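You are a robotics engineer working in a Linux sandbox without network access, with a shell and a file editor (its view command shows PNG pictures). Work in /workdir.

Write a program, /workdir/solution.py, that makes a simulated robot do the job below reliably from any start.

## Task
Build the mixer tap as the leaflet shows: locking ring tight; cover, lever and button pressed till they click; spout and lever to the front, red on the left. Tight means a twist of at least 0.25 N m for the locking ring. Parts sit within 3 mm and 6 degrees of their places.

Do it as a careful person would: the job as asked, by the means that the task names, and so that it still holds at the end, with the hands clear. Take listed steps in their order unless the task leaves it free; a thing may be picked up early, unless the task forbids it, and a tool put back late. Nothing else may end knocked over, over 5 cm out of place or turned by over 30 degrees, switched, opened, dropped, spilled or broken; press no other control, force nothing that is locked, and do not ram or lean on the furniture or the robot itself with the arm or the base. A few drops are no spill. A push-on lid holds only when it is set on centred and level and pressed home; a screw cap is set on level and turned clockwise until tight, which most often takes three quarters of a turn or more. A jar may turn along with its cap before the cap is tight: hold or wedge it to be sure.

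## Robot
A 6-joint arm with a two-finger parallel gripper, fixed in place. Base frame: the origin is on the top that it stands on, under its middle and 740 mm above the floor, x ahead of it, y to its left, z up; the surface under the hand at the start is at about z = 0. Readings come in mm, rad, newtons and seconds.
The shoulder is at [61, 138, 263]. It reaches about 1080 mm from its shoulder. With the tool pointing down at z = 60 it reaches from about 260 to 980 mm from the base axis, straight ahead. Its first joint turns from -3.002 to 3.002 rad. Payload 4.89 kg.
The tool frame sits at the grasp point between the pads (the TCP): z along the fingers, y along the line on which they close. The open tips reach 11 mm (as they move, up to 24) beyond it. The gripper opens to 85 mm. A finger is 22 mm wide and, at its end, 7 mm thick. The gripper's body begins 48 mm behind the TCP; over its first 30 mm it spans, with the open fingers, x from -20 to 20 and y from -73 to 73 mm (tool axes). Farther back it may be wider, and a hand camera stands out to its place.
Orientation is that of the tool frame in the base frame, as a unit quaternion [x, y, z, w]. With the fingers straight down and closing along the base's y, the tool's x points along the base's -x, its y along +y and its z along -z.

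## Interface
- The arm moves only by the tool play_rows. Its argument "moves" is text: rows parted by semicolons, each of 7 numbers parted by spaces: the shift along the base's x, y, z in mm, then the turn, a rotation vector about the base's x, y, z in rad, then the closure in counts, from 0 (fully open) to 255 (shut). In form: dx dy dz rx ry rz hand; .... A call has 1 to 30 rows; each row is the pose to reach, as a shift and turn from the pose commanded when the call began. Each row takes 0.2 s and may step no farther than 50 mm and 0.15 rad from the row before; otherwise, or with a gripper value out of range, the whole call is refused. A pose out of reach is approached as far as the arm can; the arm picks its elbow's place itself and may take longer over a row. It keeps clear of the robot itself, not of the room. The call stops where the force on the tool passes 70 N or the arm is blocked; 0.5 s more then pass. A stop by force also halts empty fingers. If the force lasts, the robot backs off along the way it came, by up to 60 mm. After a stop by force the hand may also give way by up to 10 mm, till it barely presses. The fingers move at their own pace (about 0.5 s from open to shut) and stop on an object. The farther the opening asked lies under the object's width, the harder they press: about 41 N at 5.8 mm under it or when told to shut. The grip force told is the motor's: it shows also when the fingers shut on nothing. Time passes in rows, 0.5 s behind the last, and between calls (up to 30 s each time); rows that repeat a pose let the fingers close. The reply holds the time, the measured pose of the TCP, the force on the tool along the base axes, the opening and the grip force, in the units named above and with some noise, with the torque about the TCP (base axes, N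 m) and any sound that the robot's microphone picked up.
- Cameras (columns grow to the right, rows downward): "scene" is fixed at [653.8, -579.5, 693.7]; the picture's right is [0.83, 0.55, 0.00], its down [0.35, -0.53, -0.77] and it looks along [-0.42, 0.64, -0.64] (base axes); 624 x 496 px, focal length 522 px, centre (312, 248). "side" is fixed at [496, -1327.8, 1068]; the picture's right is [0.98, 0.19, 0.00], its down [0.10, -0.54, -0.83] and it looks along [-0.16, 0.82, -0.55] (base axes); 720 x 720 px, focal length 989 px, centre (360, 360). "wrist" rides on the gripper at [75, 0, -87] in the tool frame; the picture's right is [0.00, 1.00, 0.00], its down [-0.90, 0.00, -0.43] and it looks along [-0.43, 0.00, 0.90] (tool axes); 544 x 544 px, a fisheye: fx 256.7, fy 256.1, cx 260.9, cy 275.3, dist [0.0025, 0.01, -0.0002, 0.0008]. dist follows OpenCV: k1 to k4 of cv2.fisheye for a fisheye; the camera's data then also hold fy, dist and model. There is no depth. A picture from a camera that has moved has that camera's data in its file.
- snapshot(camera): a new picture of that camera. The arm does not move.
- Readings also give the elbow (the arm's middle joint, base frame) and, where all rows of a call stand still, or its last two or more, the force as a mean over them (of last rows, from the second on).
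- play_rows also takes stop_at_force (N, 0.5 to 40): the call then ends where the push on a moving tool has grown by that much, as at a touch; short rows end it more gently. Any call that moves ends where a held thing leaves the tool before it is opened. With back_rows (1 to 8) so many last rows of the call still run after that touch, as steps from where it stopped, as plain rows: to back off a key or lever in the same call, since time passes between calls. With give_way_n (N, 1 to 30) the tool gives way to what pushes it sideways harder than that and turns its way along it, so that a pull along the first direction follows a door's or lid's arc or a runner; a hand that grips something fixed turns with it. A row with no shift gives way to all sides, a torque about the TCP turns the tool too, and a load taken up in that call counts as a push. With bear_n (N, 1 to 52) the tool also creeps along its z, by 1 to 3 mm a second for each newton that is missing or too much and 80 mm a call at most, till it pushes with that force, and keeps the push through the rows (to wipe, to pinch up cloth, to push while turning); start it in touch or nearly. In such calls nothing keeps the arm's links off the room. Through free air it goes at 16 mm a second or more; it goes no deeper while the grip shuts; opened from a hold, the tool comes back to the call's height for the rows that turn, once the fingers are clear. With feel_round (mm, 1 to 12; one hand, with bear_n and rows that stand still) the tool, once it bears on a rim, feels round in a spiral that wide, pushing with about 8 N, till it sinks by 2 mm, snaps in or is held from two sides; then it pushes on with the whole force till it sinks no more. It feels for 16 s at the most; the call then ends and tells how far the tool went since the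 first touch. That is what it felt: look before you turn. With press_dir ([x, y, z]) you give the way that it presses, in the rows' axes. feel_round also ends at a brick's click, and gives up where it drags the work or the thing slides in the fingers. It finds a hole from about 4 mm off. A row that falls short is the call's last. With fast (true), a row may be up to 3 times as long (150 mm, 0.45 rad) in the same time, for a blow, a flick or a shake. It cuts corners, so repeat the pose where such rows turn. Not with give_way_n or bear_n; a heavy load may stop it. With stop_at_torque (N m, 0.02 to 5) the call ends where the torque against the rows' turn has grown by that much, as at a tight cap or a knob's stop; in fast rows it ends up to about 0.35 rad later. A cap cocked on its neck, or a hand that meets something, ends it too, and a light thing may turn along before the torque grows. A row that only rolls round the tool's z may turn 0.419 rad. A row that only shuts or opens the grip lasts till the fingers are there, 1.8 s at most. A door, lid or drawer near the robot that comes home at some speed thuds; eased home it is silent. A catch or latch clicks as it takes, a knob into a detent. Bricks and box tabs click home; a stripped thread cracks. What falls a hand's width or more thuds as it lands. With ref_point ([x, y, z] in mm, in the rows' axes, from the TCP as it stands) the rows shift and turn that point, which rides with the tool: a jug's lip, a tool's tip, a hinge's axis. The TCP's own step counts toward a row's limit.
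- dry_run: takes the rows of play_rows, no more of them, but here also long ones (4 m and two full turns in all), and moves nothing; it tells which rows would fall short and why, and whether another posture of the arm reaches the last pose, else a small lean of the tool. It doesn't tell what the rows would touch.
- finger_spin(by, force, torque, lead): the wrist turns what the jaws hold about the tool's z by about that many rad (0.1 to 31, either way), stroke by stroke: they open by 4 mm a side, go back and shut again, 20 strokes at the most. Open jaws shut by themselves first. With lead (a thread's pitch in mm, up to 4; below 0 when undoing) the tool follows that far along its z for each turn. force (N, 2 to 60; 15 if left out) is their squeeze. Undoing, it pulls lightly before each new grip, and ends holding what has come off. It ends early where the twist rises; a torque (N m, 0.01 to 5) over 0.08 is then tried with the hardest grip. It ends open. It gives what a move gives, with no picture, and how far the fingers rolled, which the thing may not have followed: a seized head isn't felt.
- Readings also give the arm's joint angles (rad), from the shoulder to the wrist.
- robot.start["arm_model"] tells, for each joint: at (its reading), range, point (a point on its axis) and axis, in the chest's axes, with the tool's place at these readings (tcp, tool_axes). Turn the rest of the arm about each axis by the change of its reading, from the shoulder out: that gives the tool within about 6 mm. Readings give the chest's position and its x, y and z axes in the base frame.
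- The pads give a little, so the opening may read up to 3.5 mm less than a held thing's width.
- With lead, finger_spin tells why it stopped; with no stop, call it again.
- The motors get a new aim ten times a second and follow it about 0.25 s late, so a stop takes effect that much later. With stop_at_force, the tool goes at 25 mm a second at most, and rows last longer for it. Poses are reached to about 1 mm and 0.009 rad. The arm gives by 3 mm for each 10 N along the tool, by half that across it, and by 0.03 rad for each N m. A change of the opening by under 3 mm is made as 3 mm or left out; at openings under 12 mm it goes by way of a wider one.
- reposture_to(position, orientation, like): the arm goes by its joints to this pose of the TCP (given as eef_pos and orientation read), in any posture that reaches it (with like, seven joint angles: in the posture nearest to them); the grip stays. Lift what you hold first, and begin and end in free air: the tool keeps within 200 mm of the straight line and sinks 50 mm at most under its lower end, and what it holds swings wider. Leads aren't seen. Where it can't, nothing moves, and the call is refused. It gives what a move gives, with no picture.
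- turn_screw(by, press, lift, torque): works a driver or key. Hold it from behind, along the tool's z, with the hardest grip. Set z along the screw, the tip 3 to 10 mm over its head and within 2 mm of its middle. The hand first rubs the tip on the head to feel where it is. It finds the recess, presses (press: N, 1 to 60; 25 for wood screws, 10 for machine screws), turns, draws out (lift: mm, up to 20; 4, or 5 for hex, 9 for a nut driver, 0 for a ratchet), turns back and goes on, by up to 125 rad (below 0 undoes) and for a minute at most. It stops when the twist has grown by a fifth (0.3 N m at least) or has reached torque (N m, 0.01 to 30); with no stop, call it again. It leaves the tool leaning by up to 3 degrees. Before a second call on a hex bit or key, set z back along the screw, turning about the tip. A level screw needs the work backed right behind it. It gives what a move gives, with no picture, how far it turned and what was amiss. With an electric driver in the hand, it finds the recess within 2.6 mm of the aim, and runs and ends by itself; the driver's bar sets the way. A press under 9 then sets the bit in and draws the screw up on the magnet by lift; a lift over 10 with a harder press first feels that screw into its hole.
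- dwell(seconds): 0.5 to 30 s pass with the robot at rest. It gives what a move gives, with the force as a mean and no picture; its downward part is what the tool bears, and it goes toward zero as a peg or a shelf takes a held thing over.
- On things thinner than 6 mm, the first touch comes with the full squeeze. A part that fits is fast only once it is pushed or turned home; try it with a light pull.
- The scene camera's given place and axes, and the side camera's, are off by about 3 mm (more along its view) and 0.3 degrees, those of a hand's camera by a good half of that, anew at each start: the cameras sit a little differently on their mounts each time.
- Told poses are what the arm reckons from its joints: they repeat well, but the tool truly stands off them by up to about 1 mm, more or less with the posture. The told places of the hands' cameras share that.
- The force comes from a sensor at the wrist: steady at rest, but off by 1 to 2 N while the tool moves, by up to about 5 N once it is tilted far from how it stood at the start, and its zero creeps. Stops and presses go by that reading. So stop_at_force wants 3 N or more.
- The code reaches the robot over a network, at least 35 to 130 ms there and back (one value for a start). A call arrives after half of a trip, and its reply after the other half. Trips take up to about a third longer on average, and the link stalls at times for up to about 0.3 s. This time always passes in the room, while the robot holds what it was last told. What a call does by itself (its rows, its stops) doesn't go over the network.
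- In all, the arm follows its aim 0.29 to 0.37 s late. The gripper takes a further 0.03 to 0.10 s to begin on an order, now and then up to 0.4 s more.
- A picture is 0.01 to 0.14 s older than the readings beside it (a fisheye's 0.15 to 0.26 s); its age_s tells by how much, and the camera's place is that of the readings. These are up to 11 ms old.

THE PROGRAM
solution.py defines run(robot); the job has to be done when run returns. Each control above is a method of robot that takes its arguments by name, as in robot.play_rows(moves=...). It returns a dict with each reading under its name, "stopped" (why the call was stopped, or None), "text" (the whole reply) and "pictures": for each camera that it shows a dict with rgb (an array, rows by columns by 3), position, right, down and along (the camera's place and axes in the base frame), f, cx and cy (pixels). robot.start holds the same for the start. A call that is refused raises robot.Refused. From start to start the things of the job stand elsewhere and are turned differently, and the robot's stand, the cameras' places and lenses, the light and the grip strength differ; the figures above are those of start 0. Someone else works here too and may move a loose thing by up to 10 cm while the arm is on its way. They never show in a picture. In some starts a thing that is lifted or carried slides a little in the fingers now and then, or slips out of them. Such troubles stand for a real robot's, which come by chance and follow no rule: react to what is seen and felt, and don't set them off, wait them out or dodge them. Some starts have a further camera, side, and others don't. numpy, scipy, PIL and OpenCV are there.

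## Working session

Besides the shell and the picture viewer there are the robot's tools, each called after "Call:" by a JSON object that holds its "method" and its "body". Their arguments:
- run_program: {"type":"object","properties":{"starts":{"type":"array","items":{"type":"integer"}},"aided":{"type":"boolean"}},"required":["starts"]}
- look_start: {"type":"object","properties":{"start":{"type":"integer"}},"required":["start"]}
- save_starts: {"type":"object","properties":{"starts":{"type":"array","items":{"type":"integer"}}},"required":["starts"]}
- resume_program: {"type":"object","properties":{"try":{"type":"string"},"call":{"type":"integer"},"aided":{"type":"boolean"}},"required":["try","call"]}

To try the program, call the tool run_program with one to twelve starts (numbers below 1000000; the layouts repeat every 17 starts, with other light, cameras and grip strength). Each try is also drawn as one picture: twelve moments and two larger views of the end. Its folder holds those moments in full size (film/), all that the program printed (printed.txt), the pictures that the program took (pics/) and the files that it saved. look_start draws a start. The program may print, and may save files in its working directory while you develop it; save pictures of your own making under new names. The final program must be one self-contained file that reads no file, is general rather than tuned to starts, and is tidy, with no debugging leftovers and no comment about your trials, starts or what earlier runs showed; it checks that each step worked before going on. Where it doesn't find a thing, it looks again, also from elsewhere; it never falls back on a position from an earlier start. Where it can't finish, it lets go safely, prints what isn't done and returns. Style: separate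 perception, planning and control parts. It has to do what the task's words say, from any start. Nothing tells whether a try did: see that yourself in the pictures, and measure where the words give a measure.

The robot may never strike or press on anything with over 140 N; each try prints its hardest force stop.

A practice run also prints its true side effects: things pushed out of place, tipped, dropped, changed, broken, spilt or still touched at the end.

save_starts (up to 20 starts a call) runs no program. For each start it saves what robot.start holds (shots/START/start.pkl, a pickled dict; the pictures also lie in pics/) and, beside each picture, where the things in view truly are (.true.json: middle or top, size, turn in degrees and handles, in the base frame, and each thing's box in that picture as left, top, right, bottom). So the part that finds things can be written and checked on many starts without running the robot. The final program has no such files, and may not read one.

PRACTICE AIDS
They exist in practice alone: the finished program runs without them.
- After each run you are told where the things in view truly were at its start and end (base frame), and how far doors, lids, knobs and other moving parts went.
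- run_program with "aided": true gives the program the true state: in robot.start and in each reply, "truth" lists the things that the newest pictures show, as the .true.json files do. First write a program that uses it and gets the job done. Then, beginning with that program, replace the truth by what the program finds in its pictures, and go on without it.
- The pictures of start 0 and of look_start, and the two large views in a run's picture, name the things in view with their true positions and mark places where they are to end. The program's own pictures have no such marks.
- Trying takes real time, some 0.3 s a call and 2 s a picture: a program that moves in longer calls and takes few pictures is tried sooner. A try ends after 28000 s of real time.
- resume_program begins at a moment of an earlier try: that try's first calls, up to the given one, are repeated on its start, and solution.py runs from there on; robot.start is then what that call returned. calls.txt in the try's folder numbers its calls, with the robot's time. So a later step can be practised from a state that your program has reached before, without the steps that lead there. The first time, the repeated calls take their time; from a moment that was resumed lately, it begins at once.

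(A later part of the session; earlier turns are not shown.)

```bash
cd /workdir && cat src/c_see2.py src/d_route.py src/e_plan.py
```

```text
# ------------------------------------------------------------------ perception: exact poses

FINGER_ROW = 320
FAINT, SEEN, SURE, CLEAR = 0.27, 0.4, 0.55, 0.65
LYING = np.array([3, 3, 1.5, 0.02, 0.02, 0.1])
STANDING = np.array([3, 3, 1e-3, 1e-5, 1e-5, 0.03])
HELD = np.array([0.15, 0.3, 0.15, 0.003, 0.003, 0.015])
SLID = np.array([0.15, 0.3, 0.5, 0.003, 0.02, 0.015])
SWINGING = np.array([0.2, 0.2, 0.5, 0.003, 0.01, 0.03])
SEATED = np.array([0.5, 0.5, 1, 0.01, 0.01, 0.1])
MOUNT = np.array([2, 2, 2, 0.005, 0.005, 0.005])


def nearest_edges(view, pose, edges, reach):
    """For each feature: its place on the thing, the picture's edge within reach pixels, its normal and clarity."""
    points, tangents, shows = (values[0] for values in view.facing([pose], edges))
    pixels, along = view.trace(points.astype(float), tangents)
    normal = along[:, ::-1] * [1, -1]
    offsets = np.arange(-reach - 1, reach + 1.01, 0.25)
    across = pixels[:, None] + offsets[:, None] * normal[:, None]
    profile = sum(sample(view.image, across + k * along[:, None], cv2.INTER_CUBIC) for k in (-1, 0, 1)) / 3
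    slope, offsets = np.linalg.norm(profile[:, 4:] - profile[:, :-4], axis=2), offsets[3:-3]
    before, here, after = slope[:, :-2], slope[:, 1:-1], slope[:, 2:]
    merit = np.sqrt(here) * (here >= before) * (here > after) * np.exp(-0.5 * (offsets / reach) ** 2)
    best = (np.arange(len(edges)), merit.argmax(axis=1))
    peak = 0.125 * (before - after)[best] / np.minimum((before - 2 * here + after)[best], -1e-9)
    weight = ramp(here[best], 0.02, 0.08) * (merit[best] > 0) * shows
    pixels = pixels + (offsets[best[1]] + np.clip(peak, -0.25, 0.25))[:, None] * normal
    return apply(np.linalg.inv(pose), points), pixels, normal, weight


def fit(views, edges, pose, slack, pivot=None, mount_slack=None, reaches=(3, 2, 1.5, 1.5), lowest_row=np.inf):
    """Moves the pose till the edges lie on those of the pictures; gives the pose and the camera's mount.

    slack is how far it may be off, along and about the axes of the pivot (a pose in the thing's
    frame). With mount_slack, the hand camera's mount is fitted too.
    """
    pivot = pose_of(UP * edges[0, 2]) if pivot is None else pivot
    back = np.linalg.inv(pivot)
    slack = np.concatenate([slack, [] if mount_slack is None else mount_slack])
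    change = np.zeros(len(slack))
    mount = np.linalg.inv(views[0].told) @ views[0].pose

    def state(values):
        return pose @ pivot @ nudge(values) @ back, mount if mount_slack is None else mount @ nudge(values[6:])

    def misses(values, found):
        thing, camera = state(values)
        return np.concatenate([((view.project(apply(thing, points), view.told @ camera) - pixels) * normal).sum(axis=1)
                               for view, (points, pixels, normal, _) in zip(views, found)])

    for reach in reaches:
        thing, camera = state(change)
        for view in views:
            view.pose = view.told @ camera
        found = [nearest_edges(view, thing, edges, reach) for view in views]
        clarity = np.concatenate([weight * (pixels[:, 1] < lowest_row) for _, pixels, _, weight in found])
        for _ in range(4):
            miss = misses(change, found)
            slopes = np.stack([misses(change + step, found) - miss for step in np.diag(slack) * 1e-3], axis=1) * 1e3
            weighted = slopes.T * clarity / (miss ** 2 + (reach / 3) ** 2)
            change -= slack * np.linalg.solve(weighted @ slopes + np.eye(len(slack)), weighted @ miss + change / slack)
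    return state(change)


@dataclass
class Sighting:
    shape: Shape
    pose: np.ndarray
    score: float

    @property
    def middle(self):
        return self.shape.middle(self.pose)

    @property
    def fallen(self):
        return tilt_of(self.pose) > 40 * DEG

    def distance(self, other):
        return np.linalg.norm((self.middle - other.middle)[:2])

    def overlaps(self, other):
        first, second = (apply(one.pose, UP * one.shape.height / 2)[:2] for one in (self, other))
        return np.linalg.norm(first - second) < self.shape.radius + other.shape.radius - 10

    def repeats(self, other):
        return self.shape is other.shape and self.distance(other) < 15


def clearest(found):
    return max(found, key=lambda one: one.score)


def sighting(views, shape, pose, slack=LYING):
    """The shape fitted near the pose; its score is what most of the views bear out."""
    pivot = pose_of(shape.focus) if shape.focus else None
    pose, _ = fit(views, shape.edges, pose, slack, pivot, lowest_row=FINGER_ROW if shape is PLATE else np.inf)
    return Sighting(shape, pose, median_low(float(match(view, shape, pose[None])[0]) for view in views))


def sightings(view, shape, centre, span, rests, grounds=GROUNDS[:1]):
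    """The likeliest places of a loose part round the centre, if it lies in one of these ways."""
    found = []
    for ground, rest in product(grounds, rests):
        guess = shifted(rest, (centre - shape.middle(rest)) * [1, 1, 0] + UP * ground)
        extent = np.linalg.norm(apply(guess, shape.rims[:, :3]) - shape.middle(guess), axis=1).max()
        swept = extent * np.sin(tilt_of(rest)) / view.pixel_size(shape.middle(guess))
        turns = np.linspace(0, 2 * np.pi, int(np.clip(2 * swept, 1, 144 if shape.focus else 8)), endpoint=False)
        found += [sighting([view], shape, pose) for pose in candidates(view, shape, guess, span, turns)[:3]]
    return [one for one in found if one.score > FAINT]


def any_way(view, shape, centre, span, grounds=GROUNDS[:1]):
    """The likeliest places of a loose part round the centre, whether it stands or has fallen over."""
    return [one for look in (shape, *shape.fallen) for one in sightings(view, look, centre, span, look.rests, grounds)]


def agreed(views, guesses):
    """The guess that the views bear out best."""
    return clearest(sighting(views, one.shape, one.pose) for one in guesses)


def rocked(views, seen):
    """The sighting tipped for as long as the views bear that out better: a part may lie on an edge."""
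    for _ in range(3):
        tips = [nudge(np.r_[0, 0, 0, 0.2 * unit(angle)], seen.middle) for angle in np.arange(6) * np.pi / 3]
        better = agreed(views, [replace(seen, pose=tip @ seen.pose) for tip in tips])
        if better.score < seen.score + 0.03:
            break
        seen = better
    return seen


def pinned_down(views, shape, last):
    """A loose part in close views: as it was last seen, or else lying in any way near by."""
    guesses = [sighting([view], last.shape, candidates(view, last.shape, last.pose, 8)[0]) for view in views]
    seen = agreed(views, guesses)
    if seen.score > CLEAR and not seen.fallen:
        return seen
    guesses += [one for view in views[-2:] for one in any_way(view, shape, last.middle, 25, GROUNDS)]
    return rocked(views, agreed(views, guesses))


def on_tap(views, shape, seat, highest):
    """The best sighting of a part on the tap, between its seat and this height; its bar may have tipped it."""
    look, guesses = shape.on_post or shape, []
    for z, pitch in product(np.arange(seat[2, 3], highest, 4), (0, 20, 40, 60) if shape.bar_tip else (0,)):
        pose = candidates(views[0], look, at_height(seat, z) @ resting(0, pitch), 10 + pitch / 2, count=2)[0]
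        guesses.append(sighting(views[:1], look, pose))
    return rocked(views, agreed(views, guesses))


def tell_apart(found):
    """One sighting for each part, by name, no two at one place; the clearest are served first."""
    chosen = {}
    for one in sorted(found, key=lambda one: -one.score):
        if one.shape.name not in chosen and not any(one.overlaps(other) for other in chosen.values()):
            chosen[one.shape.name] = one
    return chosen


def bare_places(view, centre, radius):
    """The places on a board, round its centre, where the picture shows least within this radius."""
    places = centre + np.array(list(product(range(-75, 76, 25), range(-75, 76, 25), [BOARD_TOP])))
    disc = np.vstack([arc(size, 0, 40)[:, :3] for size in np.linspace(1, radius, 12)])
    edges = np.linalg.norm(sample(view.edges, view.project(places[:, None] + disc)), axis=2)
    return places[np.argsort((edges ** 3).mean(axis=1))[:8]]


def with_lug_in_front(views, pose):
    """The cartridge's pose turned by quarters so that x points to its red lug; None if that isn't seen."""
    poses = rolled(pose, np.arange(4) * np.pi / 2)
    red = sum(view.colour_at("red", poses, LUG) for view in views)
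    return poses[red.argmax()] if red.max() > 0.2 + 2 * np.sort(red)[-2] else None


def twisted(view, shape, pose):
    """The pose turned about its own axis, if its marks show clearly better that way."""
    poses = rolled(pose, np.arange(-180, 180) * DEG)
    scores = edge_match(view, poses, shape.marks) * colour_match(view, poses, shape.mark_colours)
    return poses[scores.argmax()] if scores.max() > 0.15 + 1.3 * scores[177:184].max() else pose


def in_hand(view, shape, tool, held, pads, slide):
    """A held part's sighting in the tool's frame, given where it was in the hand before.

    One picture doesn't tell how far off the part is. So it is taken to have either shifted a little
    across the line of sight, or else slid in the given direction and tipped about the pads' middle.
    """
    record('hand', view, shape=shape.name, tool=tool, held=held, pads=pads)  # DBG

    def showing(features):
        return features[view.facing([tool @ held], features)[2][0]] * (np.arange(10) < 6)

    edges = showing((shape.in_hand or shape).edges)
    colours = [(name, showing(patch)) for name, patch in shape.in_hand.colours] if shape.in_hand else []

    def score(poses):
        return edge_match(view, poses, edges) * colour_match(view, poses, colours)

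    def best(changes, slack):
        guesses = np.array([nudge(change, pads) @ held for change in changes])
        sizes = np.linalg.norm(np.array(changes) / [10, 10, 10, 0.3, 0.3, 0.3], axis=1)
        guess = guesses[(score(tool @ guesses) - 0.05 * sizes).argmax()]
        if can_twist:
            guess = np.linalg.inv(tool) @ twisted(view, shape, tool @ guess)
        pose, _ = fit([view], edges, tool @ guess, slack, np.linalg.inv(guess) @ pose_of(pads), reaches=(1.5, 1.5))
        return Sighting(shape, np.linalg.inv(tool) @ pose, float(score(pose[None])[0]))

    closing = np.array([0.0, 1.0, 0.0])
    across = np.cross(closing, shape.middle(held) - (np.linalg.inv(tool) @ view.pose)[:3, 3])
    across /= np.linalg.norm(across)
    can_twist = bool(shape.mark_colours)
    twists = [held[:3, 2] * angle * DEG for angle in (range(-4, 5) if can_twist else [0])]
    kept = best([np.r_[across * shift + closing * side, twist] for shift in np.arange(-2, 2.1, 0.4)
                 for side in np.arange(-1.2, 1.3, 0.4) for twist in twists], HELD)
    slid = best([np.r_[slide * shift + closing * side, closing * pitch] for shift in np.arange(-9, 14, 0.5)
                 for side in (-0.6, 0, 0.6) for pitch in np.arange(-21, 22, 1.5) * DEG], SLID)
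    log('   hand', shape.name, 'kept %.2f' % kept.score, delta(np.eye(4), held, kept.pose, shape, 0), 'slid %.2f' % slid.score, delta(np.eye(4), held, slid.pose, shape, 0))  # DBG
    return slid if slid.score > kept.score + 0.06 else kept


LOG = []  # DBG
def log(*items):  # DBG
    LOG.append(' '.join(str(item) for item in items))  # DBG
RECORD = []  # DBG
TRUTH = {}  # DBG
def record(kind, view, **data):  # DBG
    pic = dict(view.raw); pic['rgb'] = cv2.imencode('.png', np.asarray(pic['rgb']))[1].tobytes()  # DBG
    RECORD.append(dict(tag=kind, pic=pic, mount=np.linalg.inv(view.told) @ view.pose, truth=dict(TRUTH), **data))  # DBG
def delta(frame, a, b, shape, top=1):  # DBG
    return '[%.1f %.1f %.1f | %.1f %.1f %.1f]' % (*((shape.middle(b) - shape.middle(a) if top else (b - a)[:3, 3]) @ frame[:3, :3]), *(turn_between(a, b) @ frame[:3, :3] / DEG))  # DBG


def settled(views, seen):
    """A standing part's sighting set into one of its ways to rest, if the pictures can't tell it from that."""
    for ground, rest in product(GROUNDS, seen.shape.rests):
        pose = upright(UP * ground, heading(seen.pose)) @ rest
        off = seen.middle - seen.shape.middle(pose)
        if abs(off[2]) < 3.9 and np.linalg.norm(turn_between(pose, seen.pose)) < 4 * DEG:
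            return sighting(views, seen.shape, shifted(pose, off * [1, 1, 0]), STANDING)
    return seen


def spout_on(view, seat):
    """The sighting of the spout on the tap, however it is swung."""
    poses = spun(SPOUT, seat, np.arange(-120, 121) * DEG)
    pose = poses[edge_match(view, poses, SPOUT.marks).argmax()]
    pose, _ = fit([view], SPOUT.marks, pose, SWINGING, pivot=np.eye(4))
    return Sighting(SPOUT, pose, float(edge_match(view, pose[None], SPOUT.marks)[0]))


def button_on(view, seat):
    """The sighting of the button on the tap, however it is twisted."""
    return sighting([view], BUTTON, candidates(view, BUTTON, seat, 2, count=2)[0], SEATED)


# ------------------------------------------------------------------ planning: what is in the way
# Obstacles are upright columns, one row each: x, y, radius, height of the top.

FIRST_AXIS = np.array([60.0, 0.0])
WRIST_OFFSET = 131.0
LEAFLET_FOOT = 95.0
STAND = np.array([(x, y, 20, 100) for x in range(-100, 131, 23) for y in range(-195, 111, 17)
                  if x == 130 or y in (-195, 111)], float)


def hull(shape):
    """Points on the outside of a part."""
    features = [arc(radius, z, 16) for radius, z in shape.profile]
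    if shape.bar_tip:
        length, half_width, z = shape.bar_tip
        features += [line((shape.radius, side, 0.6 * z), (length + 5, side, z), 9) for side in (-half_width, half_width)]
    return np.vstack(features)[:, :3]


def columns(shape, pose):
    """Columns that enclose a part."""
    if tilt_of(pose) > 40 * DEG:
        return np.insert(apply(pose, hull(shape)), 2, 8, axis=1)
    spots = [(0, 0, shape.height, shape.radius)]
    if shape.bar_tip:
        length, half_width, z = shape.bar_tip
        spots += [(x, 0, z, half_width + 2) for x in np.linspace(shape.radius, length - 5, 9)]
    spots = np.array(spots, float)
    return np.insert(apply(pose, spots[:, :3]), 2, spots[:, 3], axis=1)


def leaflet_columns(body):
    """The leaflet leans back from a line behind the tap."""
    spots = apply(body, [(-LEAFLET_FOOT - back, side, min(20 + 2 * back, 270))
                         for back in range(0, 181, 20) for side in range(-290, 291, 29)])
    return np.insert(spots, 2, 18, axis=1)


def is_free(place, body):
    """Whether the worktop at this place is clear of the leaflet and of the robot's stand."""
    ahead, beside, _ = apply(np.linalg.inv(body), place)
    return (ahead > -LEAFLET_FOOT or abs(beside) > 270) and clearance(place[None] * [1, 1, 0], STAND) > 10


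def hand_points(opening):
    """Points on the underside of the fingers, the gripper's body and the camera, in the tool's frame."""
    half, tip = opening / 2, tip_reach(opening)
< truncated lines 308-317 >


def first_joint(place):
    x, y = np.asarray(place)[:2] - FIRST_AXIS
    return np.arctan2(y, x) - np.arcsin(min(1.0, WRIST_OFFSET / np.hypot(x, y)))


def wrist_centre(tool):
    return apply(tool, -UP * 242)


def swept(tool, points):
    """These points of the tool, and points on the underside of the wrist's housings, in the base frame."""
    centre = wrist_centre(tool)
    across = unit(first_joint(centre) + np.pi / 2)
    link = np.cross(across, tool[:3, 2])
    inner = centre + 100 * link / np.linalg.norm(link)
    housings = np.array([centre + 80 * tool[:3, 2], centre, inner, inner - WRIST_OFFSET * across])
    shell = np.vstack([arc(45, -35, 6)[:, :3], -60 * UP])
    return np.vstack([apply(tool, points), (housings[:, None] + shell).reshape(-1, 3)])


def gaps(points, obstacles):
    """Level and upright distance from each point to each column."""
    level = np.linalg.norm(points[:, None, :2] - obstacles[:, :2], axis=2) - obstacles[:, 2]
    return level, points[:, None, 2] - obstacles[:, 3]


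def clearance(points, obstacles):
    return np.maximum(*gaps(points, obstacles)).min()


def everywhere(height):
    """One column that covers the whole worktop."""
    return np.array([(0, 0, 5000, height)], float)


def safe_height(pose, points, obstacles):
    """The lowest TCP height here at which these points of the tool pass over everything."""
    level, above = gaps(swept(pose, points), obstacles)
    return pose[2, 3] + np.max(14 - above[level < 28])


# ------------------------------------------------------------------ planning: routes

ROLL_LIMIT = 2.85
INNER_RADIUS = 295.0


def radius_of(place):
    return np.linalg.norm(np.asarray(place)[:2] - FIRST_AXIS)


def neutral_yaw(place):
    """The tool's heading at this place when the wrist's roll is in the middle of its range."""
    return first_joint(place) + np.pi


def ceiling(place):
    """How high the TCP may be here before the elbow leans back into the pole on the robot's stand."""
    forearm = np.sqrt(max(radius_of(place) ** 2 - WRIST_OFFSET ** 2, 0)) - 25
    return 439 - np.sqrt(392 ** 2 - forearm ** 2) if first_joint(place) > 0.42 and forearm < 392 else np.inf


def split_tool(pose):
    """The wrist's roll and the remaining lean (a rotation vector in tool axes) of a tool pose."""
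    _, _, z, w = Rotation.from_matrix(pose[:3, :3] @ np.diag([1.0, -1.0, -1.0])).as_quat()
    yaw = 2 * np.arctan2(z, w)
    lean = Rotation.from_matrix(tool_pose((0, 0, 0), yaw)[:3, :3].T @ pose[:3, :3]).as_rotvec()
    return wrap(neutral_yaw(pose[:3, 3]) - yaw), lean


def outward(place, distance):
    return place + np.append(place[:2] - FIRST_AXIS, 0) * distance / radius_of(place)


def route(start, goal, points, obstacles):
    """Waypoints: straight up, over the obstacles and round the robot, straight down."""
    (roll0, lean0), (roll1, lean1) = split_tool(start), split_tool(goal)
    a, b = start[:3, 3], goal[:3, 3]
    length = np.linalg.norm((b - a)[:2])
    shares = np.linspace(0, 1, int(max(length / 25, abs(roll1 - roll0) / 0.25)) + 2)
    places = a + np.outer(shares, b - a)
    detours = 1.5 * length * np.minimum(shares, 1 - shares)

    def pose_at(place, share):
        level = tool_pose(place, neutral_yaw(place) - roll0 - (roll1 - roll0) * share)
        return level @ pose_of(axes=turn(lean0 + (lean1 - lean0) * share))

    for _ in range(3):
        floors = np.array([safe_height(pose_at(*at), points, obstacles) for at in zip(places, shares)])
        floors = np.minimum(np.maximum.accumulate(floors), np.maximum.accumulate(floors[::-1])[::-1])
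        for k, floor in enumerate(floors):
            while detours[k] > 5 and (radius_of(places[k]) < INNER_RADIUS or ceiling(places[k]) < floor):
                places[k], detours[k] = outward(places[k], 5), detours[k] - 5
    places[:, 2] = np.maximum(floors, np.minimum(places[:, 2], [ceiling(place) for place in places]))
    return [pose_at(*at) for at in zip(places, shares)] + [goal]


def blend(start, end, share):
    place = start[:3, 3] + (end[:3, 3] - start[:3, 3]) * share
    return pose_of(place, turn(turn_between(start, end) * share) @ start[:3, :3])


def in_steps(start, waypoints, step, swing=0.13):
    """The way through the waypoints, cut into poses no more than step and swing apart."""
    way = [start, *waypoints]
    sizes = [max(np.linalg.norm(b[:3, 3] - a[:3, 3]) / step, np.linalg.norm(turn_between(a, b)) / swing, 1e-6)
             for a, b in zip(way, way[1:])]
    ends = np.cumsum([0, *sizes])
    count = int(np.ceil(ends[-1]))
    spots = np.interp(np.arange(1, count) * ends[-1] / count, ends, np.arange(len(way)))
    return [blend(way[int(spot)], way[int(spot) + 1], spot % 1) for spot in spots] + [way[-1]]


def viewpoints(target, height, turns=(0, -1, 1, -2, 2), setbacks=(75, 115, 155)):
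    """Tool poses from which the hand camera sees the target; with a setback of 75 it is right above it."""
    for setback in setbacks:
        for angle in turns:
            yaw = neutral_yaw(target) + angle
            place = target - unit(yaw) * setback
            place = outward(place, max(INNER_RADIUS - radius_of(place), 0))
            yield tool_pose((*place[:2], max(min(height, ceiling(place)), 0.7 * height)), yaw)


# ------------------------------------------------------------------ planning: the steps and their grasps

ANY_WAY = np.arange(0, 360, 15) * DEG
CLEAR_OF_BAR = np.array([0, 15, -15, 30, -30, 180, 165, -165, 150, -150]) * DEG
OVER_BAR = np.array([90, 80, 100, -90, -80, -100]) * DEG  # one finger over the bar, so that it can't sag
ON_FLATS = np.array([0, 90, 180, 270]) * DEG


@dataclass(eq=False)
class Step:
    """One step of the leaflet. Heights are those of the part's underside, unless said otherwise."""
    shape: Shape
    width: float        # the opening read when the part is held
    tips: float         # the fingertips' height above the part's underside
    grips: np.ndarray   # headings of the tool, from the part's front, at which it can be held
    entry: float        # the height at which it first meets the tap
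    release: float      # the height at which it is let go
    seat: float         # the height at which it ends
    spread: float       # the opening at which the fingertips touch its top
    waist: tuple = ()   # where it is held when it has fallen over: x, z and the width there
    clicks: bool = False

    @property
    def opening(self):
        return self.width + 13

    @property
    def wide_opening(self):
        """The opening that goes round the part when it has fallen over."""
        return self.waist[2] + (26 if self.waist[0] else 18)

    @property
    def engaged(self):
        """How far short of the release it may stop and still be sure to be on the tap."""
        return 0.4 * (self.entry - self.release)

    @property
    def pads(self):
        """The middle of the pads' touch on the part, in the tool's frame."""
        return UP * (tip_reach(self.width) - (self.shape.height - self.tips) / 2)


STEPS = [
    Step(SLIP_RING, 53.0, 1.5, ANY_WAY, entry=105, release=51, seat=35, spread=45),
    Step(SPOUT, 52.0, 41.0, OVER_BAR, entry=105, release=43, seat=43, spread=46, waist=(0, 48, 52)),
    Step(CARTRIDGE, 9.2, 54.0, ON_FLATS, entry=105, release=75, seat=75, spread=0, waist=(0, 30, 36)),
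    Step(LOCKING_RING, 50.0, 8.0, ANY_WAY, entry=122, release=100, seat=96, spread=28, waist=(0, 12, 50)),
    Step(COVER, 58.5, 8.0, ANY_WAY, entry=121, release=97, seat=96, spread=28, waist=(0, 15, 58), clicks=True),
    Step(LEVER, 39.5, 8.0, CLEAR_OF_BAR, entry=147, release=132, seat=131, spread=0, waist=(38, 26.5, 14), clicks=True),
    Step(BUTTON, 17.9, 8.5, ANY_WAY, entry=159, release=152, seat=152, spread=0, waist=(0, 10, 18), clicks=True),
]
SPOUT_STEP, BUTTON_STEP = STEPS[1], STEPS[6]


def grip_on(step, yaw, lean):
    """The tool's pose in the part's frame when it holds the part."""
    pads = tool_pose(UP * (step.tips + 4 + 8 * abs(lean)), yaw, lean)
    return pads @ pose_of(UP * (4 - tip_reach(step.width)))


def way_to_turn(step, seat, swing, covered):
    """The tool's way that turns a seated part back by this angle, and the openings before and during it.

    The topmost part is held. Once other parts cover the spout, shut fingers push its bar from the side.
    """
    handle, openings = grip_on(step, step.grips[0], 0), (step.opening, step.width - 10)
    if covered:
        side = np.sign(swing)
        handle = tool_pose((50, 21.7 * side, 28), side * np.pi / 2, -0.5) @ pose_of(-UP * tip_reach(0))
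        openings, swing = (0, 0), swing + 0.18 * side
    return [seat @ upright((0, 0, 0), angle) @ handle for angle in np.linspace(swing, 0, 12)], openings


def sits_right(step, pose):
    """Whether a part at this pose in the tap body's frame only needs to be made fast."""
    askew = step.shape.keyed and abs(heading(pose)) > 6 * DEG
    return pose[2, 3] < step.release + step.engaged and tilt_of(pose) < 6 * DEG and not askew


def sameness(tool, failed):
    """The cost of a grasp for putting the fingers in much the same places as those that have failed."""
    return sum(25 * ramp(abs(tool[:3, 1] @ other[:3, 1]), 0.5, 1) * ramp(np.linalg.norm((tool - other)[:3, 3]), 14, 0)
               for other in failed)


def levelled(shape, pose):
    """The part's pose raised just off its support and set upright."""
    middle = apply(pose, UP * shape.height / 3)
    return upright(middle + UP * (2 + shape.radius * np.sin(tilt_of(pose)) - shape.height / 3), heading(pose))


def over_tap(step, held, body, height):
    """The tool's pose that has the held part on the tap's axis at this height, facing the front."""
    tool = body @ pose_of(UP * height) @ np.linalg.inv(held)
    if step.shape.keyed:
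        return tool
    return nudge(np.r_[0, 0, 0, UP * (heading(body) - heading(tool))], body[:3, 3]) @ tool


def grasps(step, pose, body, obstacles, failed):
    """Ways to hold the part, as tool poses in its frame; the roomiest and most upright come first."""
    options = []
    hand = hand_points(step.opening)
    for yaw in step.grips:
        for lean in (0, 0.2, -0.2, 0.4, -0.4, 0.55, -0.55):
            grip = grip_on(step, yaw, lean)
            at_tap = over_tap(step, np.linalg.inv(grip), body, step.seat)
            rolls = [abs(split_tool(tool)[0]) for tool in (pose @ grip, at_tap)]
            room = clearance(swept(pose @ grip, hand), obstacles)
            if max(rolls) < ROLL_LIMIT:
                cost = (60 * abs(lean) - min(room, 14) - 4 * min(room, 2) + 0.5 * rolls[0]
                        + 1.5 * abs(wrap(heading(at_tap) - heading(body))) + sameness(pose @ grip, failed))
                options.append((cost, grip))
    return [grip for _, grip in sorted(options, key=lambda option: option[0])]


# ------------------------------------------------------------------ planning: standing a fallen part up
# The part is taken with the hand leant one way and set down with it leant the other way. What is
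# upside down gets onto its side in one go and onto its feet in the next.

BAR_FACES = np.array([turn([0, -13 * DEG, 0]) @ UP, (0, 1, 0)])


def lowest(pose, points):
    return apply(pose, points)[:, 2].min()


def waist_grips(step, pose, axis):
    """Tool poses that hold a fallen part so that it can be turned about this level axis, each with its cost."""
    x, z, width = step.waist
    hand, ground = hand_points(width), lowest(pose, hull(step.shape))
    by_bar = x > 0
    closing = min(BAR_FACES @ pose[:3, :3].T, key=lambda face: abs(face[2])) if by_bar else axis
    leans, slides = ([0], (-7, 0, 7)) if by_bar else (np.arange(-4, 5) * 0.2, (-6, -3, 0, 3, 6))
    for side, lean, slide, depth in product((-1, 1), leans, slides, (3, 5, 8)):
        tool = tool_pose(apply(pose, (x, 0, z)), np.arctan2(closing[1], closing[0]) + side * np.pi / 2, lean)
        tool = tool @ pose_of((slide, 0, depth - tip_reach(width)))
        on_bar = step.shape is SPOUT and lowest(np.linalg.inv(pose) @ tool, hand[:12]) < step.tips
        if lowest(tool, hand) > ground + 1 and lowest(tool, hand[-6:]) > ground + 10 and not on_bar:
            yield 12 * abs(lean) - 2 * min(depth, 11 - abs(slide)), tool


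def raised(step, pose, tool, axis):
    """The held part's pose turned up as far as the hand can set it down, with the cost of that."""
    outside, hand = hull(step.shape), hand_points(step.waist[2])
    hand[:, 2] += 6 * (hand[:, 2] < 0)
    options = []
    for tilt in (0, 8, 16, 24, 30, 36, 42, 80, 90, 100, 110):
        turned = nudge(np.r_[0, 0, 0, axis * (tilt_of(pose) - tilt * DEG)], step.shape.middle(pose)) @ pose
        turned = shifted(turned, UP * (lowest(pose, outside) - lowest(turned, outside)))
        put = turned @ np.linalg.inv(pose) @ tool
        drop = max(lowest(pose, outside) + 1 - lowest(put, hand), 0)
        if tilt * DEG < tilt_of(pose) - 0.5 and drop < 10:
            options.append((0.6 * tilt + 3 * drop + 25 * max(2.1 - tilt_of(put), 0), shifted(turned, UP * drop)))
    return min(options, key=lambda option: option[0], default=(np.inf, pose))


def strain(tool, points, obstacles):
    """The cost of a leant pose of the tool: for things in the way, for the wrist's roll and for a tight elbow."""
    place = wrist_centre(tool) - UP * 242
    roll = abs(split_tool(pose_of(place, tool[:3, :3]))[0])
    room = clearance(swept(tool, points), np.vstack([obstacles, everywhere(-12)]))
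    cramped = max(INNER_RADIUS + 30 - radius_of(place), 0) + max(place[2] + 80 - ceiling(place), 0)
    return 10 * max(8 - room, 0) + roll + 100 * max(roll - 2.3, 0) + 0.5 * cramped


def rightings(step, pose, places, obstacles, failed):
    """Ways to stand a fallen part up at one of the places, best first: where the tool takes it and sets it down."""
    axis = np.cross(pose[:3, 2], UP)
    axes = [unit(angle) for angle in ANY_WAY[::2]] if tilt_of(pose) > 150 * DEG else [axis / np.linalg.norm(axis)]
    hand, outside, plans, options = hand_points(step.wide_opening), hull(step.shape), [], []
    for axis in axes:
        for grip_cost, tool in waist_grips(step, pose, axis):
            cost, turned = raised(step, pose, tool, axis)
            plans.append((grip_cost + cost + strain(tool, hand, obstacles) + sameness(tool, failed), tool, turned))
    for cost, tool, turned in sorted(plans, key=lambda plan: plan[0])[:12]:
        held = np.linalg.inv(tool) @ pose
        points = np.vstack([hand, apply(held, outside)])
        for spin, place in product(spun(step.shape, turned, ANY_WAY[::2]), places):
            foot = np.append(apply(spin, UP * step.shape.height / 2)[:2], lowest(pose, outside))
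            put = shifted(spin, place - foot) @ np.linalg.inv(held)
            swing = abs(split_tool(put)[0] - split_tool(tool)[0])
            options.append((cost + swing + strain(put, points, obstacles), tool, put))
    return [(tool, put) for cost, tool, put in sorted(options, key=lambda option: option[0]) if cost < np.inf]
```

```bash
cd /workdir && sed -n 44,62p src/d_route.py; cat src/f_arm.py
```

```text
    return (ahead > -LEAFLET_FOOT or abs(beside) > 270) and clearance(place[None] * [1, 1, 0], STAND) > 10


def hand_points(opening):
    """Points on the underside of the fingers, the gripper's body and the camera, in the tool's frame."""
    half, tip = opening / 2, tip_reach(opening)
    profile = [(11, half, tip), (11, half + 7.5, tip), (11, half + 9, tip - 18), (14, half + 14, tip - 30),
               (19, half + 24, tip - 45), (19, half / 2 + 46, -35), (20, 63 + opening / 8.5, -48), (38, 20, -48)]
    points = [(x * along, y * side, z) for x, y, z in profile for along in (-1, 0, 1) for side in (-1, 1)]
    return np.array(points + [(x, y, -65) for x in (60, 100) for y in (-25, 0, 25)])


def load_points(shape):
    """Points of a part that is carried, with room for its bar to sag."""
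    points = hull(shape)
    return np.vstack([points, points - np.outer(np.maximum(points[:, 0] - shape.radius, 0), UP) / 4])


def first_joint(place):


# ------------------------------------------------------------------ control: the arm

GIVE = 0.3  # mm that the arm yields for each newton along the tool


class Setback(Exception):
    """A step went wrong and has to be begun again."""


class GiveUp(Exception):
    """The job can't be finished."""


class Arm:
    """Absolute moves on top of play_rows; keeps track of the commanded pose."""

    def __init__(self, robot):
        self.robot = robot
        self.reading = robot.start
        self.adopt_measured()
        self.asked = self.width
        self.free_force = 0.0
        self.clicked = False    # whether a catch was heard to take, and not to let go since

    @property
    def closure(self):
        """The gripper's counts for the opening asked."""
        return int(round(np.interp(self.asked, [0, 17.9, 35.3, 52.1, 65.2, 85.1], [255, 200, 150, 100, 60, 0])))

    @property
    def measured(self):
        return pose_of(self.reading["eef_pos"], Rotation.from_quat(self.reading["orientation"]).as_matrix())

    @property
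    def width(self):
        return self.reading["grip_width"]

    @property
    def z(self):
        return self.reading["eef_pos"][2]

    @property
    def push(self):
        """How hard the tool presses down."""
        return self.reading["wrist_force"][2] - self.free_force

    @property
    def heard(self):
        return " ".join(text for text in self.reading["text"].splitlines() if text.startswith("heard"))

    def holds(self):
        return self.reading["gripper_force"] > 5 and self.width > max(self.asked + 4, 3)

    def note(self, reply):
        self.reading = reply
        last = max(("snap", "click", "pop"), key=self.heard.rfind)
        if last in self.heard:
            self.clicked = last != "pop"
        extra = [t for t in reply['text'].splitlines() if not t.startswith(('time_s', 'eef_pos', 'orientation', 'wrist_force', 'moment', 'grip_width', 'gripper_force', 'joint', 'elbow', 'chest', 'mean', 'picture', 'truth'))]  # DBG
        log('      t%.0f %s F%s w%.1f %s' % (reply['time_s'], np.round(reply['eef_pos'], 1), np.round(reply['wrist_force'], 1), self.width, ' / '.join(extra).replace('the commanded pose now lies on the row', '').replace('the force on the tool changed by as much as was asked', 'FORCE')[:200]))  # DBG
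        return reply

    def adopt_measured(self):
        self.pose, self.samples = self.measured, 0

    def rows(self, poses):
        return "; ".join(
            "%.2f %.2f %.2f %.5f %.5f %.5f %d"
            % (*(pose[:3, 3] - self.pose[:3, 3]), *turn_between(self.pose, pose), self.closure)
            for pose in poses)

    def send(self, poses, **options):
        """One call; False if it was stopped."""
        reply = self.note(self.robot.play_rows(moves=self.rows(poses), **options))
        self.pose = poses[-1]
        return not reply["stopped"]

    def play(self, poses):
        """Runs through the poses in free air; False if the arm was stopped or fell short."""
        for first in range(0, len(poses), 15):
            arrived = self.send(poses[first:first + 15])
            off = np.linalg.norm(self.measured[:3, 3] - self.pose[:3, 3])
            if not arrived or off > 4 or np.linalg.norm(turn_between(self.pose, self.measured)) > 0.03:
                self.adopt_measured()
                return False
            self.samples = min(self.samples + 1, 5)
            self.pose = blend(self.pose, self.measured, 1 / self.samples)
        return True

    def follow(self, waypoints, step=36.0):
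        return self.play(in_steps(self.pose, waypoints, step) + [waypoints[-1]])

    def settle(self, pose):
        """A short move that ends exactly at the pose, also after the tool was pushed aside."""
        for _ in range(3):
            self.follow([pose], 6.0)
            if np.linalg.norm((self.measured - pose)[:3, 3]) < 0.9:
                break

    def reaches(self, *ways):
        """Whether the arm can go these ways, one after the other."""
        stride = sum(map(len, ways)) // (30 - 3 * len(ways)) + 1
        some = [pose for way in ways for pose in way[:-2:stride] + way[-2:]]
        return "every row is in reach" in self.robot.dry_run(moves=self.rows(some))["text"]

    def lower(self, z, force, step):
        """Straight down from free air to this height; False if it met something or fell short."""
        self.free_force = self.reading["wrist_force"][2]
        poses = in_steps(self.pose, [at_height(self.pose, z)], step)
        for first in range(0, len(poses), 30):
            if not self.send(poses[first:first + 30], stop_at_force=force) or self.z > self.pose[2, 3] + 3.5:
                self.pose = at_height(self.pose, self.z - GIVE * max(self.push, 0))
                return False
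        return True

    def bear(self, force, rows=6, spin=0.0, **options):
        """Presses straight down with this force, perhaps turning, and then stops pressing."""
        poses = [self.pose @ upright((0, 0, 0), spin * (k + 1) / rows) for k in range(rows)]
        self.send(poses, bear_n=force, press_dir=[0, 0, -1], **options)
        pressed = self.z
        for _ in range(3):
            if self.push > 2.5:
                self.send([shifted(self.pose, UP * GIVE * self.push)] * 2)
        self.adopt_measured()
        return pressed

    def rise(self, z, step=15.0):
        """Straight up to this height, out of whatever the tool is touching."""
        return z <= self.pose[2, 3] or self.follow([at_height(self.pose, z)], step)

    def set_opening(self, opening):
        self.asked = opening
        self.send([self.pose] * 2)

    def spin(self, angle, torque, lead):
        """Screws what the jaws hold; tells how far it went and whether the torque was reached."""
        reply = self.note(self.robot.finger_spin(by=angle, force=30, torque=torque, lead=lead))
        self.adopt_measured()
        self.asked = self.width
        return abs(reply["fingers rolled"]), "torque asked" in (reply["stopped"] or "")

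    def picture(self, camera="wrist"):
        log('      picture')  # DBG
        reply = self.robot.snapshot(camera=camera)
        for t in reply.get('truth', []):  # DBG
            old = TRUTH.get(t['name']); TRUTH[t['name']] = t  # DBG
            if old and np.linalg.norm(np.subtract(t['centre'], old['centre'])) > 2.5: log('   TRUTH', t['name'], old['centre'], '->', t['centre'], 'yaw', old['yaw'], t['yaw'], 'tilt', t['tilt'])  # DBG
        return reply["pictures"][camera]
```

```bash
cd /workdir && sed -n 1,330p src/g_job.py
```

```text
# ------------------------------------------------------------------ control: the job

LOOKOUT_HEIGHT = 350.0
PEG_TOP = 40.0
BOARD_PLACES = [(50, -290, 0), (50, 290, 0)]
OTHER_PLACES = [(60, 0, 0), (170, -150, 0), (170, 150, 0), (40, -430, 0), (40, 430, 0)]
SEARCH_LOOKS = [(250, SEEN), (190, FAINT)]  # the height, and the least score that is followed up
CLOSE_LOOKS = [  # turns and setbacks to choose from; then the scores that settle it, against and for
    ((0, -1, 1, -2, 2), (75, 115), 0, 1),
    ((0.8, -0.8, 0), (5, 145), 0.12, SURE),
    ((-1.5, 1.5, 0), (145, 5), 0.25, 0.48),
    ((2.2, -2.2, 1.4, -0.7), (40, 110), 0.35, 0.35)]
HOME = 2.5          # a part that stops within this height of its place is home
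ASKEW = 5 * DEG
TIGHT = 0.45        # N m
THREAD_LEAD = 1.5
TRIES = 12          # for each step


class Job:
    def __init__(self, robot):
        self.arm = Arm(robot)
        self.mount = np.eye(4)  # the correction of the hand camera's place
        self.body = None        # the tap body's pose
        self.fixtures = STAND
        self.loose = {}         # by name, the latest sighting of each part that lies about
        self.built = []
        self.load = None        # the held part's sighting, in the tool's frame
        self.source = None      # its sighting where it was picked up
        self.lost_at = []       # where to look first for a part that has left the hand

    # ---- getting about

    def obstacles(self, without=None):
        things = [(seen.shape, seen.pose) for name, seen in self.loose.items() if name != without]
        if self.body is not None:
            things += [(BODY, self.body)] + [(step.shape, self.seat_of(step)) for step in self.built]
        return np.vstack([self.fixtures] + [columns(*thing) for thing in things])

    def airspace(self):
        """The obstacles for a journey: a loose part may have been moved to anywhere."""
        tallest = max([PEG_TOP] + [BOARD_TOP + step.shape.height for step in STEPS if step not in self.built])
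        return np.vstack([self.obstacles(), everywhere(tallest)])

    def seat_of(self, step):
        return self.body @ pose_of(UP * step.seat)

    def stack_height(self):
        return max([BODY.height] + [step.seat + step.shape.height for step in self.built])

    def hand_and_load(self):
        points = hand_points(self.arm.width)
        return np.vstack([points, apply(self.load.pose, load_points(self.load.shape))]) if self.load else points

    def way_to(self, goal):
        return route(self.arm.pose, goal, self.hand_and_load(), self.airspace())

    def go(self, goal):
        """Travels to the goal; where there is little room, the last way down is felt."""
        arm, way = self.arm, self.way_to(goal)
        tight = way[-2][2, 3] > goal[2, 3] + 1 and clearance(swept(goal, self.hand_and_load()), self.obstacles()) < 6
        arrived = arm.follow(way[:-1] if tight else way, 25.0 if self.load else 36.0)
        if not arrived or tight and not arm.lower(goal[2, 3], 5, 4.0):
            raise Setback("the arm was stopped on its way")

    def back_out(self, step=8.0):
        """Straight up till the hand and its load are clear of everything."""
        return self.arm.rise(safe_height(self.arm.pose, self.hand_and_load(), self.airspace()), step)

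    def view(self):
        return View(self.arm.picture(), self.mount)

    def view_from(self, poses):
        """A picture from the first of these poses that is in reach, if any is."""
        obstacles = np.vstack([self.obstacles(), everywhere(PEG_TOP)])
        for pose in poses:
            pose = at_height(pose, max(pose[2, 3], safe_height(pose, hand_points(85), obstacles)))
            if abs(split_tool(pose)[0]) < ROLL_LIMIT and self.arm.reaches(self.way_to(pose)):
                self.go(pose)
                return self.view()
        return None

    # ---- finding the tap body

    def lookouts(self):
        """Pictures of the whole worktop, from more and more places."""
        self.arm.rise(LOOKOUT_HEIGHT, 36.0)
        yield self.view()
        yield View(self.arm.picture("scene"))
        for bearing in (0.0, 0.7, -0.7, 1.3):
            place = np.append(FIRST_AXIS, LOOKOUT_HEIGHT) + 520 * unit(bearing)
            view = self.view_from([tool_pose(place, neutral_yaw(place))])
            if view:
                yield view

    def find_body(self):
        for view in self.lookouts():
            guess = candidates(view, BODY, pose_of((450, 100, 0)), 650)[0]
            if match(view, BODY, guess[None])[0] > 0.25 and self.measure_body(guess[:3, 3]):
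                self.fixtures = np.vstack([STAND, leaflet_columns(self.body)])
                return
            self.arm.rise(LOOKOUT_HEIGHT, 36.0)
        raise Setback("the tap body is not to be seen")

    def measure_body(self, place):
        """Looks at the body from several sides, which also tells how the hand camera sits."""
        self.body = None
        above = self.view_from(viewpoints(place, 300, setbacks=(40, 90)))
        seen = above and sighting([above], BODY, candidates(above, BODY, pose_of(place), 110)[0], STANDING)
        if not seen or seen.score < SEEN:
            return False
        self.body = seen.pose
        views = [self.view_from(viewpoints(seen.pose[:3, 3], height, [angle], [0]))
                 for angle, height in ((0.8, 220), (1.6, 150), (0, 150), (-1.6, 150))]
        views = [view for view in views if view]
        if len(views) < 3:
            return False
        pose, mount = fit(views, BODY.edges, seen.pose, STANDING, mount_slack=MOUNT,
                          reaches=(7, 5, 3, 2, 1.5, 1.5), lowest_row=FINGER_ROW)
        log('body', pose[:3, 3].round(1), '%.1f' % (heading(pose) / DEG), mount[:3, 3].round(1), [round(float(match(view, BODY, pose[None])[0]), 2) for view in views])  # DBG
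        if min(match(view, BODY, pose[None])[0] for view in views) < SEEN:
            return False
        self.body, self.mount = pose, mount
        return True

    def track_body(self, view):
        """Takes the body's place from its plate in this picture; tells how far it has moved."""
        seen = sighting([view], PLATE, self.body, STANDING)
        if seen.score < SURE:
            guess = candidates(view, PLATE, self.body, 115, np.arange(-24, 25, 4) * DEG)[0]
            elsewhere = sighting([view], PLATE, guess, STANDING)
            seen = elsewhere if elsewhere.score > max(seen.score + 0.13, 0.25) else seen
        log('   plate %.2f' % seen.score, delta(self.body, self.body, seen.pose, PLATE))  # DBG
        if seen.score < 0.13:
            raise Setback("the tap's plate is not to be seen")
        moved = np.linalg.norm((seen.pose - self.body)[:2, 3])
        if seen.score > SEEN or moved > 2.5:  # where the load hides much of the plate, earlier pictures tell more
            self.body = seen.pose
        return moved

    # ---- finding the parts

    def has_room(self, seen):
        """Whether a part can be where it seems to be, or something else stands there."""
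        others = [Sighting(COVER, self.body, 1.0), *self.loose.values()]
        return is_free(seen.middle, self.body) and not any(map(seen.overlaps, others))

    def survey(self):
        """Notes the parts that stand on the two boards."""
        found = []
        for place in apply(self.body, BOARD_PLACES):
            view = self.view_from(viewpoints(place, 250))
            for step in STEPS if view else []:
                if step in self.built: continue  # DBG
                found += sightings(view, step.shape, place, 200, step.shape.rests[:1])
            record('survey', view, shape='slip ring', place=place)  # DBG
        self.loose = tell_apart([one for one in found if one.score > SEEN and self.has_room(one)])
        log('survey', {s: (o.middle.round().astype(int).tolist(), round(o.score, 2)) for s, o in self.loose.items()})  # DBG

    def leads(self, shape):
        """Sightings that may be the part: the last one, then those near by, then those from all over the worktop."""
        tried = [self.loose[shape.name]] if shape.name in self.loose else []
        yield from tried
        self.loose.pop(shape.name, None)
        near, self.lost_at = [one.middle for one in tried] + self.lost_at, []
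        far = apply(self.body, BOARD_PLACES + OTHER_PLACES)
        for (height, least), place in [*product(SEARCH_LOOKS, near), *product(SEARCH_LOOKS, far)]:
            view = self.view_from(viewpoints(place, height))
            found = [rocked([view], one) for one in any_way(view, shape, place, 200)] if view else []
            found = [one for one in found if one.score > least and self.has_room(one)]
            if view: record('survey', view, shape=shape.name, place=place)  # DBG
            log('   search', shape.name, np.round(place), [(o.middle.round().astype(int).tolist(), round(tilt_of(o.pose) / DEG), round(o.score, 2)) for o in sorted(found, key=lambda o: -o.score)[:3]])  # DBG
            for _ in range(3):
                found = [one for one in found if not any(map(one.repeats, tried))]
                if found:
                    tried.append(clearest(found))
                    yield tried[-1]

    def examine(self, shape, lead):
        """Looks closely at a lead; if the part is there, notes it and gives the pictures that show it."""
        views = []
        target = apply(lead.pose, (30, 0, shape.height)) if shape.bar_tip else lead.middle
        for turns, setbacks, too_low, enough in CLOSE_LOOKS:
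            view = self.view_from(viewpoints(target, target[2] + (90 if shape.bar_tip else 70), turns, setbacks))
            views += [view] if view else []
            if view: record('spot', view, shape=shape.name, pose=lead.pose)  # DBG
            if view and len(views) > 1:
                seen = pinned_down(views, shape, lead)
                log('   spot', shape.name, '%.2f' % seen.score, seen.middle.round(1), 'tilt %.1f' % (tilt_of(seen.pose) / DEG), [round(float(match(v, seen.shape, seen.pose[None])[0]), 2) for v in views], delta(np.eye(4), lead.pose, seen.pose, shape))  # DBG
                if seen.score > enough:
                    self.loose[shape.name] = seen
                    return [view for view in views if match(view, seen.shape, seen.pose[None])[0] > 0.35]
                if seen.score < too_low:
                    break
        return []

    def inspect(self, shape):
        """Finds a loose part, wherever it has got to; gives close pictures of it."""
        self.arm.asked = 85
        for lead in self.leads(shape):
            views = self.examine(shape, lead)
            if views:
                return views
        raise GiveUp(f"the {shape.name} is nowhere to be seen")

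    def find_lug(self, views):
        """Looks round the cartridge till its lug shows; the new pictures are added to the views."""
        seen = self.loose[CARTRIDGE.name]
        for angle in (0.0, 2.1, -2.1, 1.0, -1.0, 2.7):
            view = self.view_from(viewpoints(seen.middle, seen.middle[2] + 45, [angle], [0, 30]))
            if view:
                views.append(view)
                seen = sighting(views, CARTRIDGE, seen.pose)
                pose = with_lug_in_front(views, seen.pose)
                if pose is not None:
                    self.loose[CARTRIDGE.name] = replace(seen, pose=pose)
                    return
        raise Setback("the cartridge's lug is not to be seen")

    # ---- taking a part

    def choose_grip(self, step, failed):
        pose = self.loose[step.shape.name].pose
        for grip in grasps(step, pose, self.body, self.obstacles(without=step.shape.name), failed):
            tool = pose @ grip
            at_tap = over_tap(step, np.linalg.inv(grip), self.body, step.release)
            if self.arm.reaches(self.way_to(tool), route(tool, at_tap, hand_points(step.width), self.airspace())):
                log('   grip yaw %.0f lean %.0f room %.1f' % (heading(grip) / DEG, np.arccos(min(1, -grip[2, 2])) / DEG, clearance(apply(tool, hand_points(step.opening)), self.obstacles(step.shape.name))))  # DBG
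                return grip
        raise Setback(f"the {step.shape.name} is out of reach")

    def approach(self, step, failed):
        """Brings the hand over the standing part and makes sure that it is still there; gives the grip."""
        shape, before = step.shape, None
        for _ in range(6):
            views = self.inspect(shape)
            if self.loose[shape.name].fallen:
                self.stand_up(step, failed)
                continue
            if shape is CARTRIDGE:
                self.find_lug(views)
            seen, grip = self.loose[shape.name], self.choose_grip(step, failed)
            self.go(shifted(seen.pose @ grip, UP * (shape.height - step.tips + 42)))
            views.append(self.view())
            now = sighting(views, shape, seen.pose)
            log('   above %.2f last %.2f' % (now.score, match(views[-1], shape, now.pose[None])[0]), now.middle.round(1), 'tilt %.1f' % (tilt_of(now.pose) / DEG), delta(np.eye(4), seen.pose, now.pose, shape))  # DBG
            record('above', views[-1], shape=shape.name, pose=now.pose)  # DBG
            glare = before is not None and before.distance(seen) < 2
            if match(views[-1], shape, now.pose[None])[0] > SEEN or glare:
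                self.loose[shape.name] = settled(views, now)
                log('   settled %.2f' % self.loose[shape.name].score, delta(np.eye(4), now.pose, self.loose[shape.name].pose, shape))  # DBG
                return grip
            before = seen
        raise Setback(f"the {shape.name} does not stay standing")

    def close_on(self, shape, tool, width, tolerance, failed):
        """Shuts the fingers on a loose part and takes it as the load."""
        arm = self.arm
        held = np.linalg.inv(arm.measured) @ self.loose[shape.name].pose
        held[1, 3] += (np.linalg.inv(tool) @ arm.measured)[1, 3]
        arm.set_opening(max(width - 10, 0))
        if abs(arm.width - width) > tolerance:
            failed.append(tool)
            raise Setback(f"the fingers did not close on the {shape.name}")
        self.source = self.loose.pop(shape.name)
        self.load = replace(self.source, pose=held)

    def take(self, step, failed):
        """Picks the part up; grasps that go wrong are noted in failed, so that others are tried next."""
        arm, shape = self.arm, step.shape
        grip = self.approach(step, failed)
        tool = self.loose[shape.name].pose @ grip
        arm.asked = step.opening
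        arm.follow([shifted(tool, UP * (shape.height - step.tips + 12))], 15.0)
        if not arm.lower(tool[2, 3] - min(1.5, step.tips - 1.5), 4, 3.0) or arm.push > 3:
            failed.append(tool)
            raise Setback(f"the fingers met something beside the {shape.name}")
        arm.send([tool] * 2)
        self.close_on(shape, tool, step.width, 3, failed)
        held = self.load.pose
        arm.follow([levelled(shape, arm.pose @ held) @ np.linalg.inv(held)], 4.0)
        self.check_load(step)
        if not self.back_out():
            raise Setback(f"the {shape.name} was not lifted")

    def choose_righting(self, step, failed):
        name, points = step.shape.name, hand_points(step.waist[2])
        seen = self.loose[name]
        board = min(apply(self.body, BOARD_PLACES), key=lambda place: np.linalg.norm(place - seen.middle))
        view = self.view_from(viewpoints(board, 250))
        places = bare_places(view, board, step.shape.radius + 12) if view else []
        for tool, put in rightings(step, seen.pose, places, self.obstacles(without=name), failed)[:100]:
            if self.arm.reaches(self.way_to(tool), route(tool, put, points, self.airspace())):
                return tool, put
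        raise Setback(f"the fallen {name} is out of reach")

    def stand_up(self, step, failed):
        """Turns a fallen part towards upright and sets it down on a bare part of a board."""
        arm, shape, width = self.arm, step.shape, step.waist[2]
        tool, put = self.choose_righting(step, failed)
        log('   stand up: pick lean %.0f put lean %.0f' % (180 - tilt_of(tool) / DEG, 180 - tilt_of(put) / DEG), 'tilt %.0f -> %.0f' % (tilt_of(self.loose[shape.name].pose) / DEG, tilt_of(put @ np.linalg.inv(tool) @ self.loose[shape.name].pose) / DEG), (np.linalg.inv(tool) @ self.loose[shape.name].pose @ (step.waist[0], 0, step.waist[1], 1)).round(1))  # DBG
        arm.asked = step.wide_opening
        self.go(shifted(tool, UP * (shape.radius + 35)))
        if not arm.lower(tool[2, 3] - 1, 4, 3.0) and arm.z > tool[2, 3] + 3:
            failed.append(tool)
            raise Setback(f"the fingers met something beside the {shape.name}")
        arm.send([at_height(tool, max(tool[2, 3], arm.z + 2))] * 2)
        self.close_on(shape, tool, width, 6, failed)
        self.go(shifted(put, UP * 25))
        arm.lower(put[2, 3] - 10, 3, 2.0)
        arm.set_opening(step.wide_opening)
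        arm.follow([arm.pose @ pose_of(-UP * (shape.radius + 30))], 5.0)
        self.lost_at, self.load = [self.load.shape.middle(put @ self.load.pose)], None
        self.back_out()

    def check_load(self, step):
        if abs(self.arm.width - step.width) > 4:
            raise Setback(f"the {step.shape.name} has slipped out")

    def let_go(self):
        """Puts a held part back where it came from, and lifts the open hand clear."""
        arm = self.arm
        if self.load and arm.holds():
            tool = self.source.pose @ np.linalg.inv(self.load.pose)
            self.back_out()
            arm.follow(self.way_to(shifted(tool, UP * PEG_TOP)), 25.0)
            if not arm.lower(tool[2, 3] - 8, 5, 2.5) and arm.z > tool[2, 3] + 12:
                arm.bear(9, feel_round=5)
```

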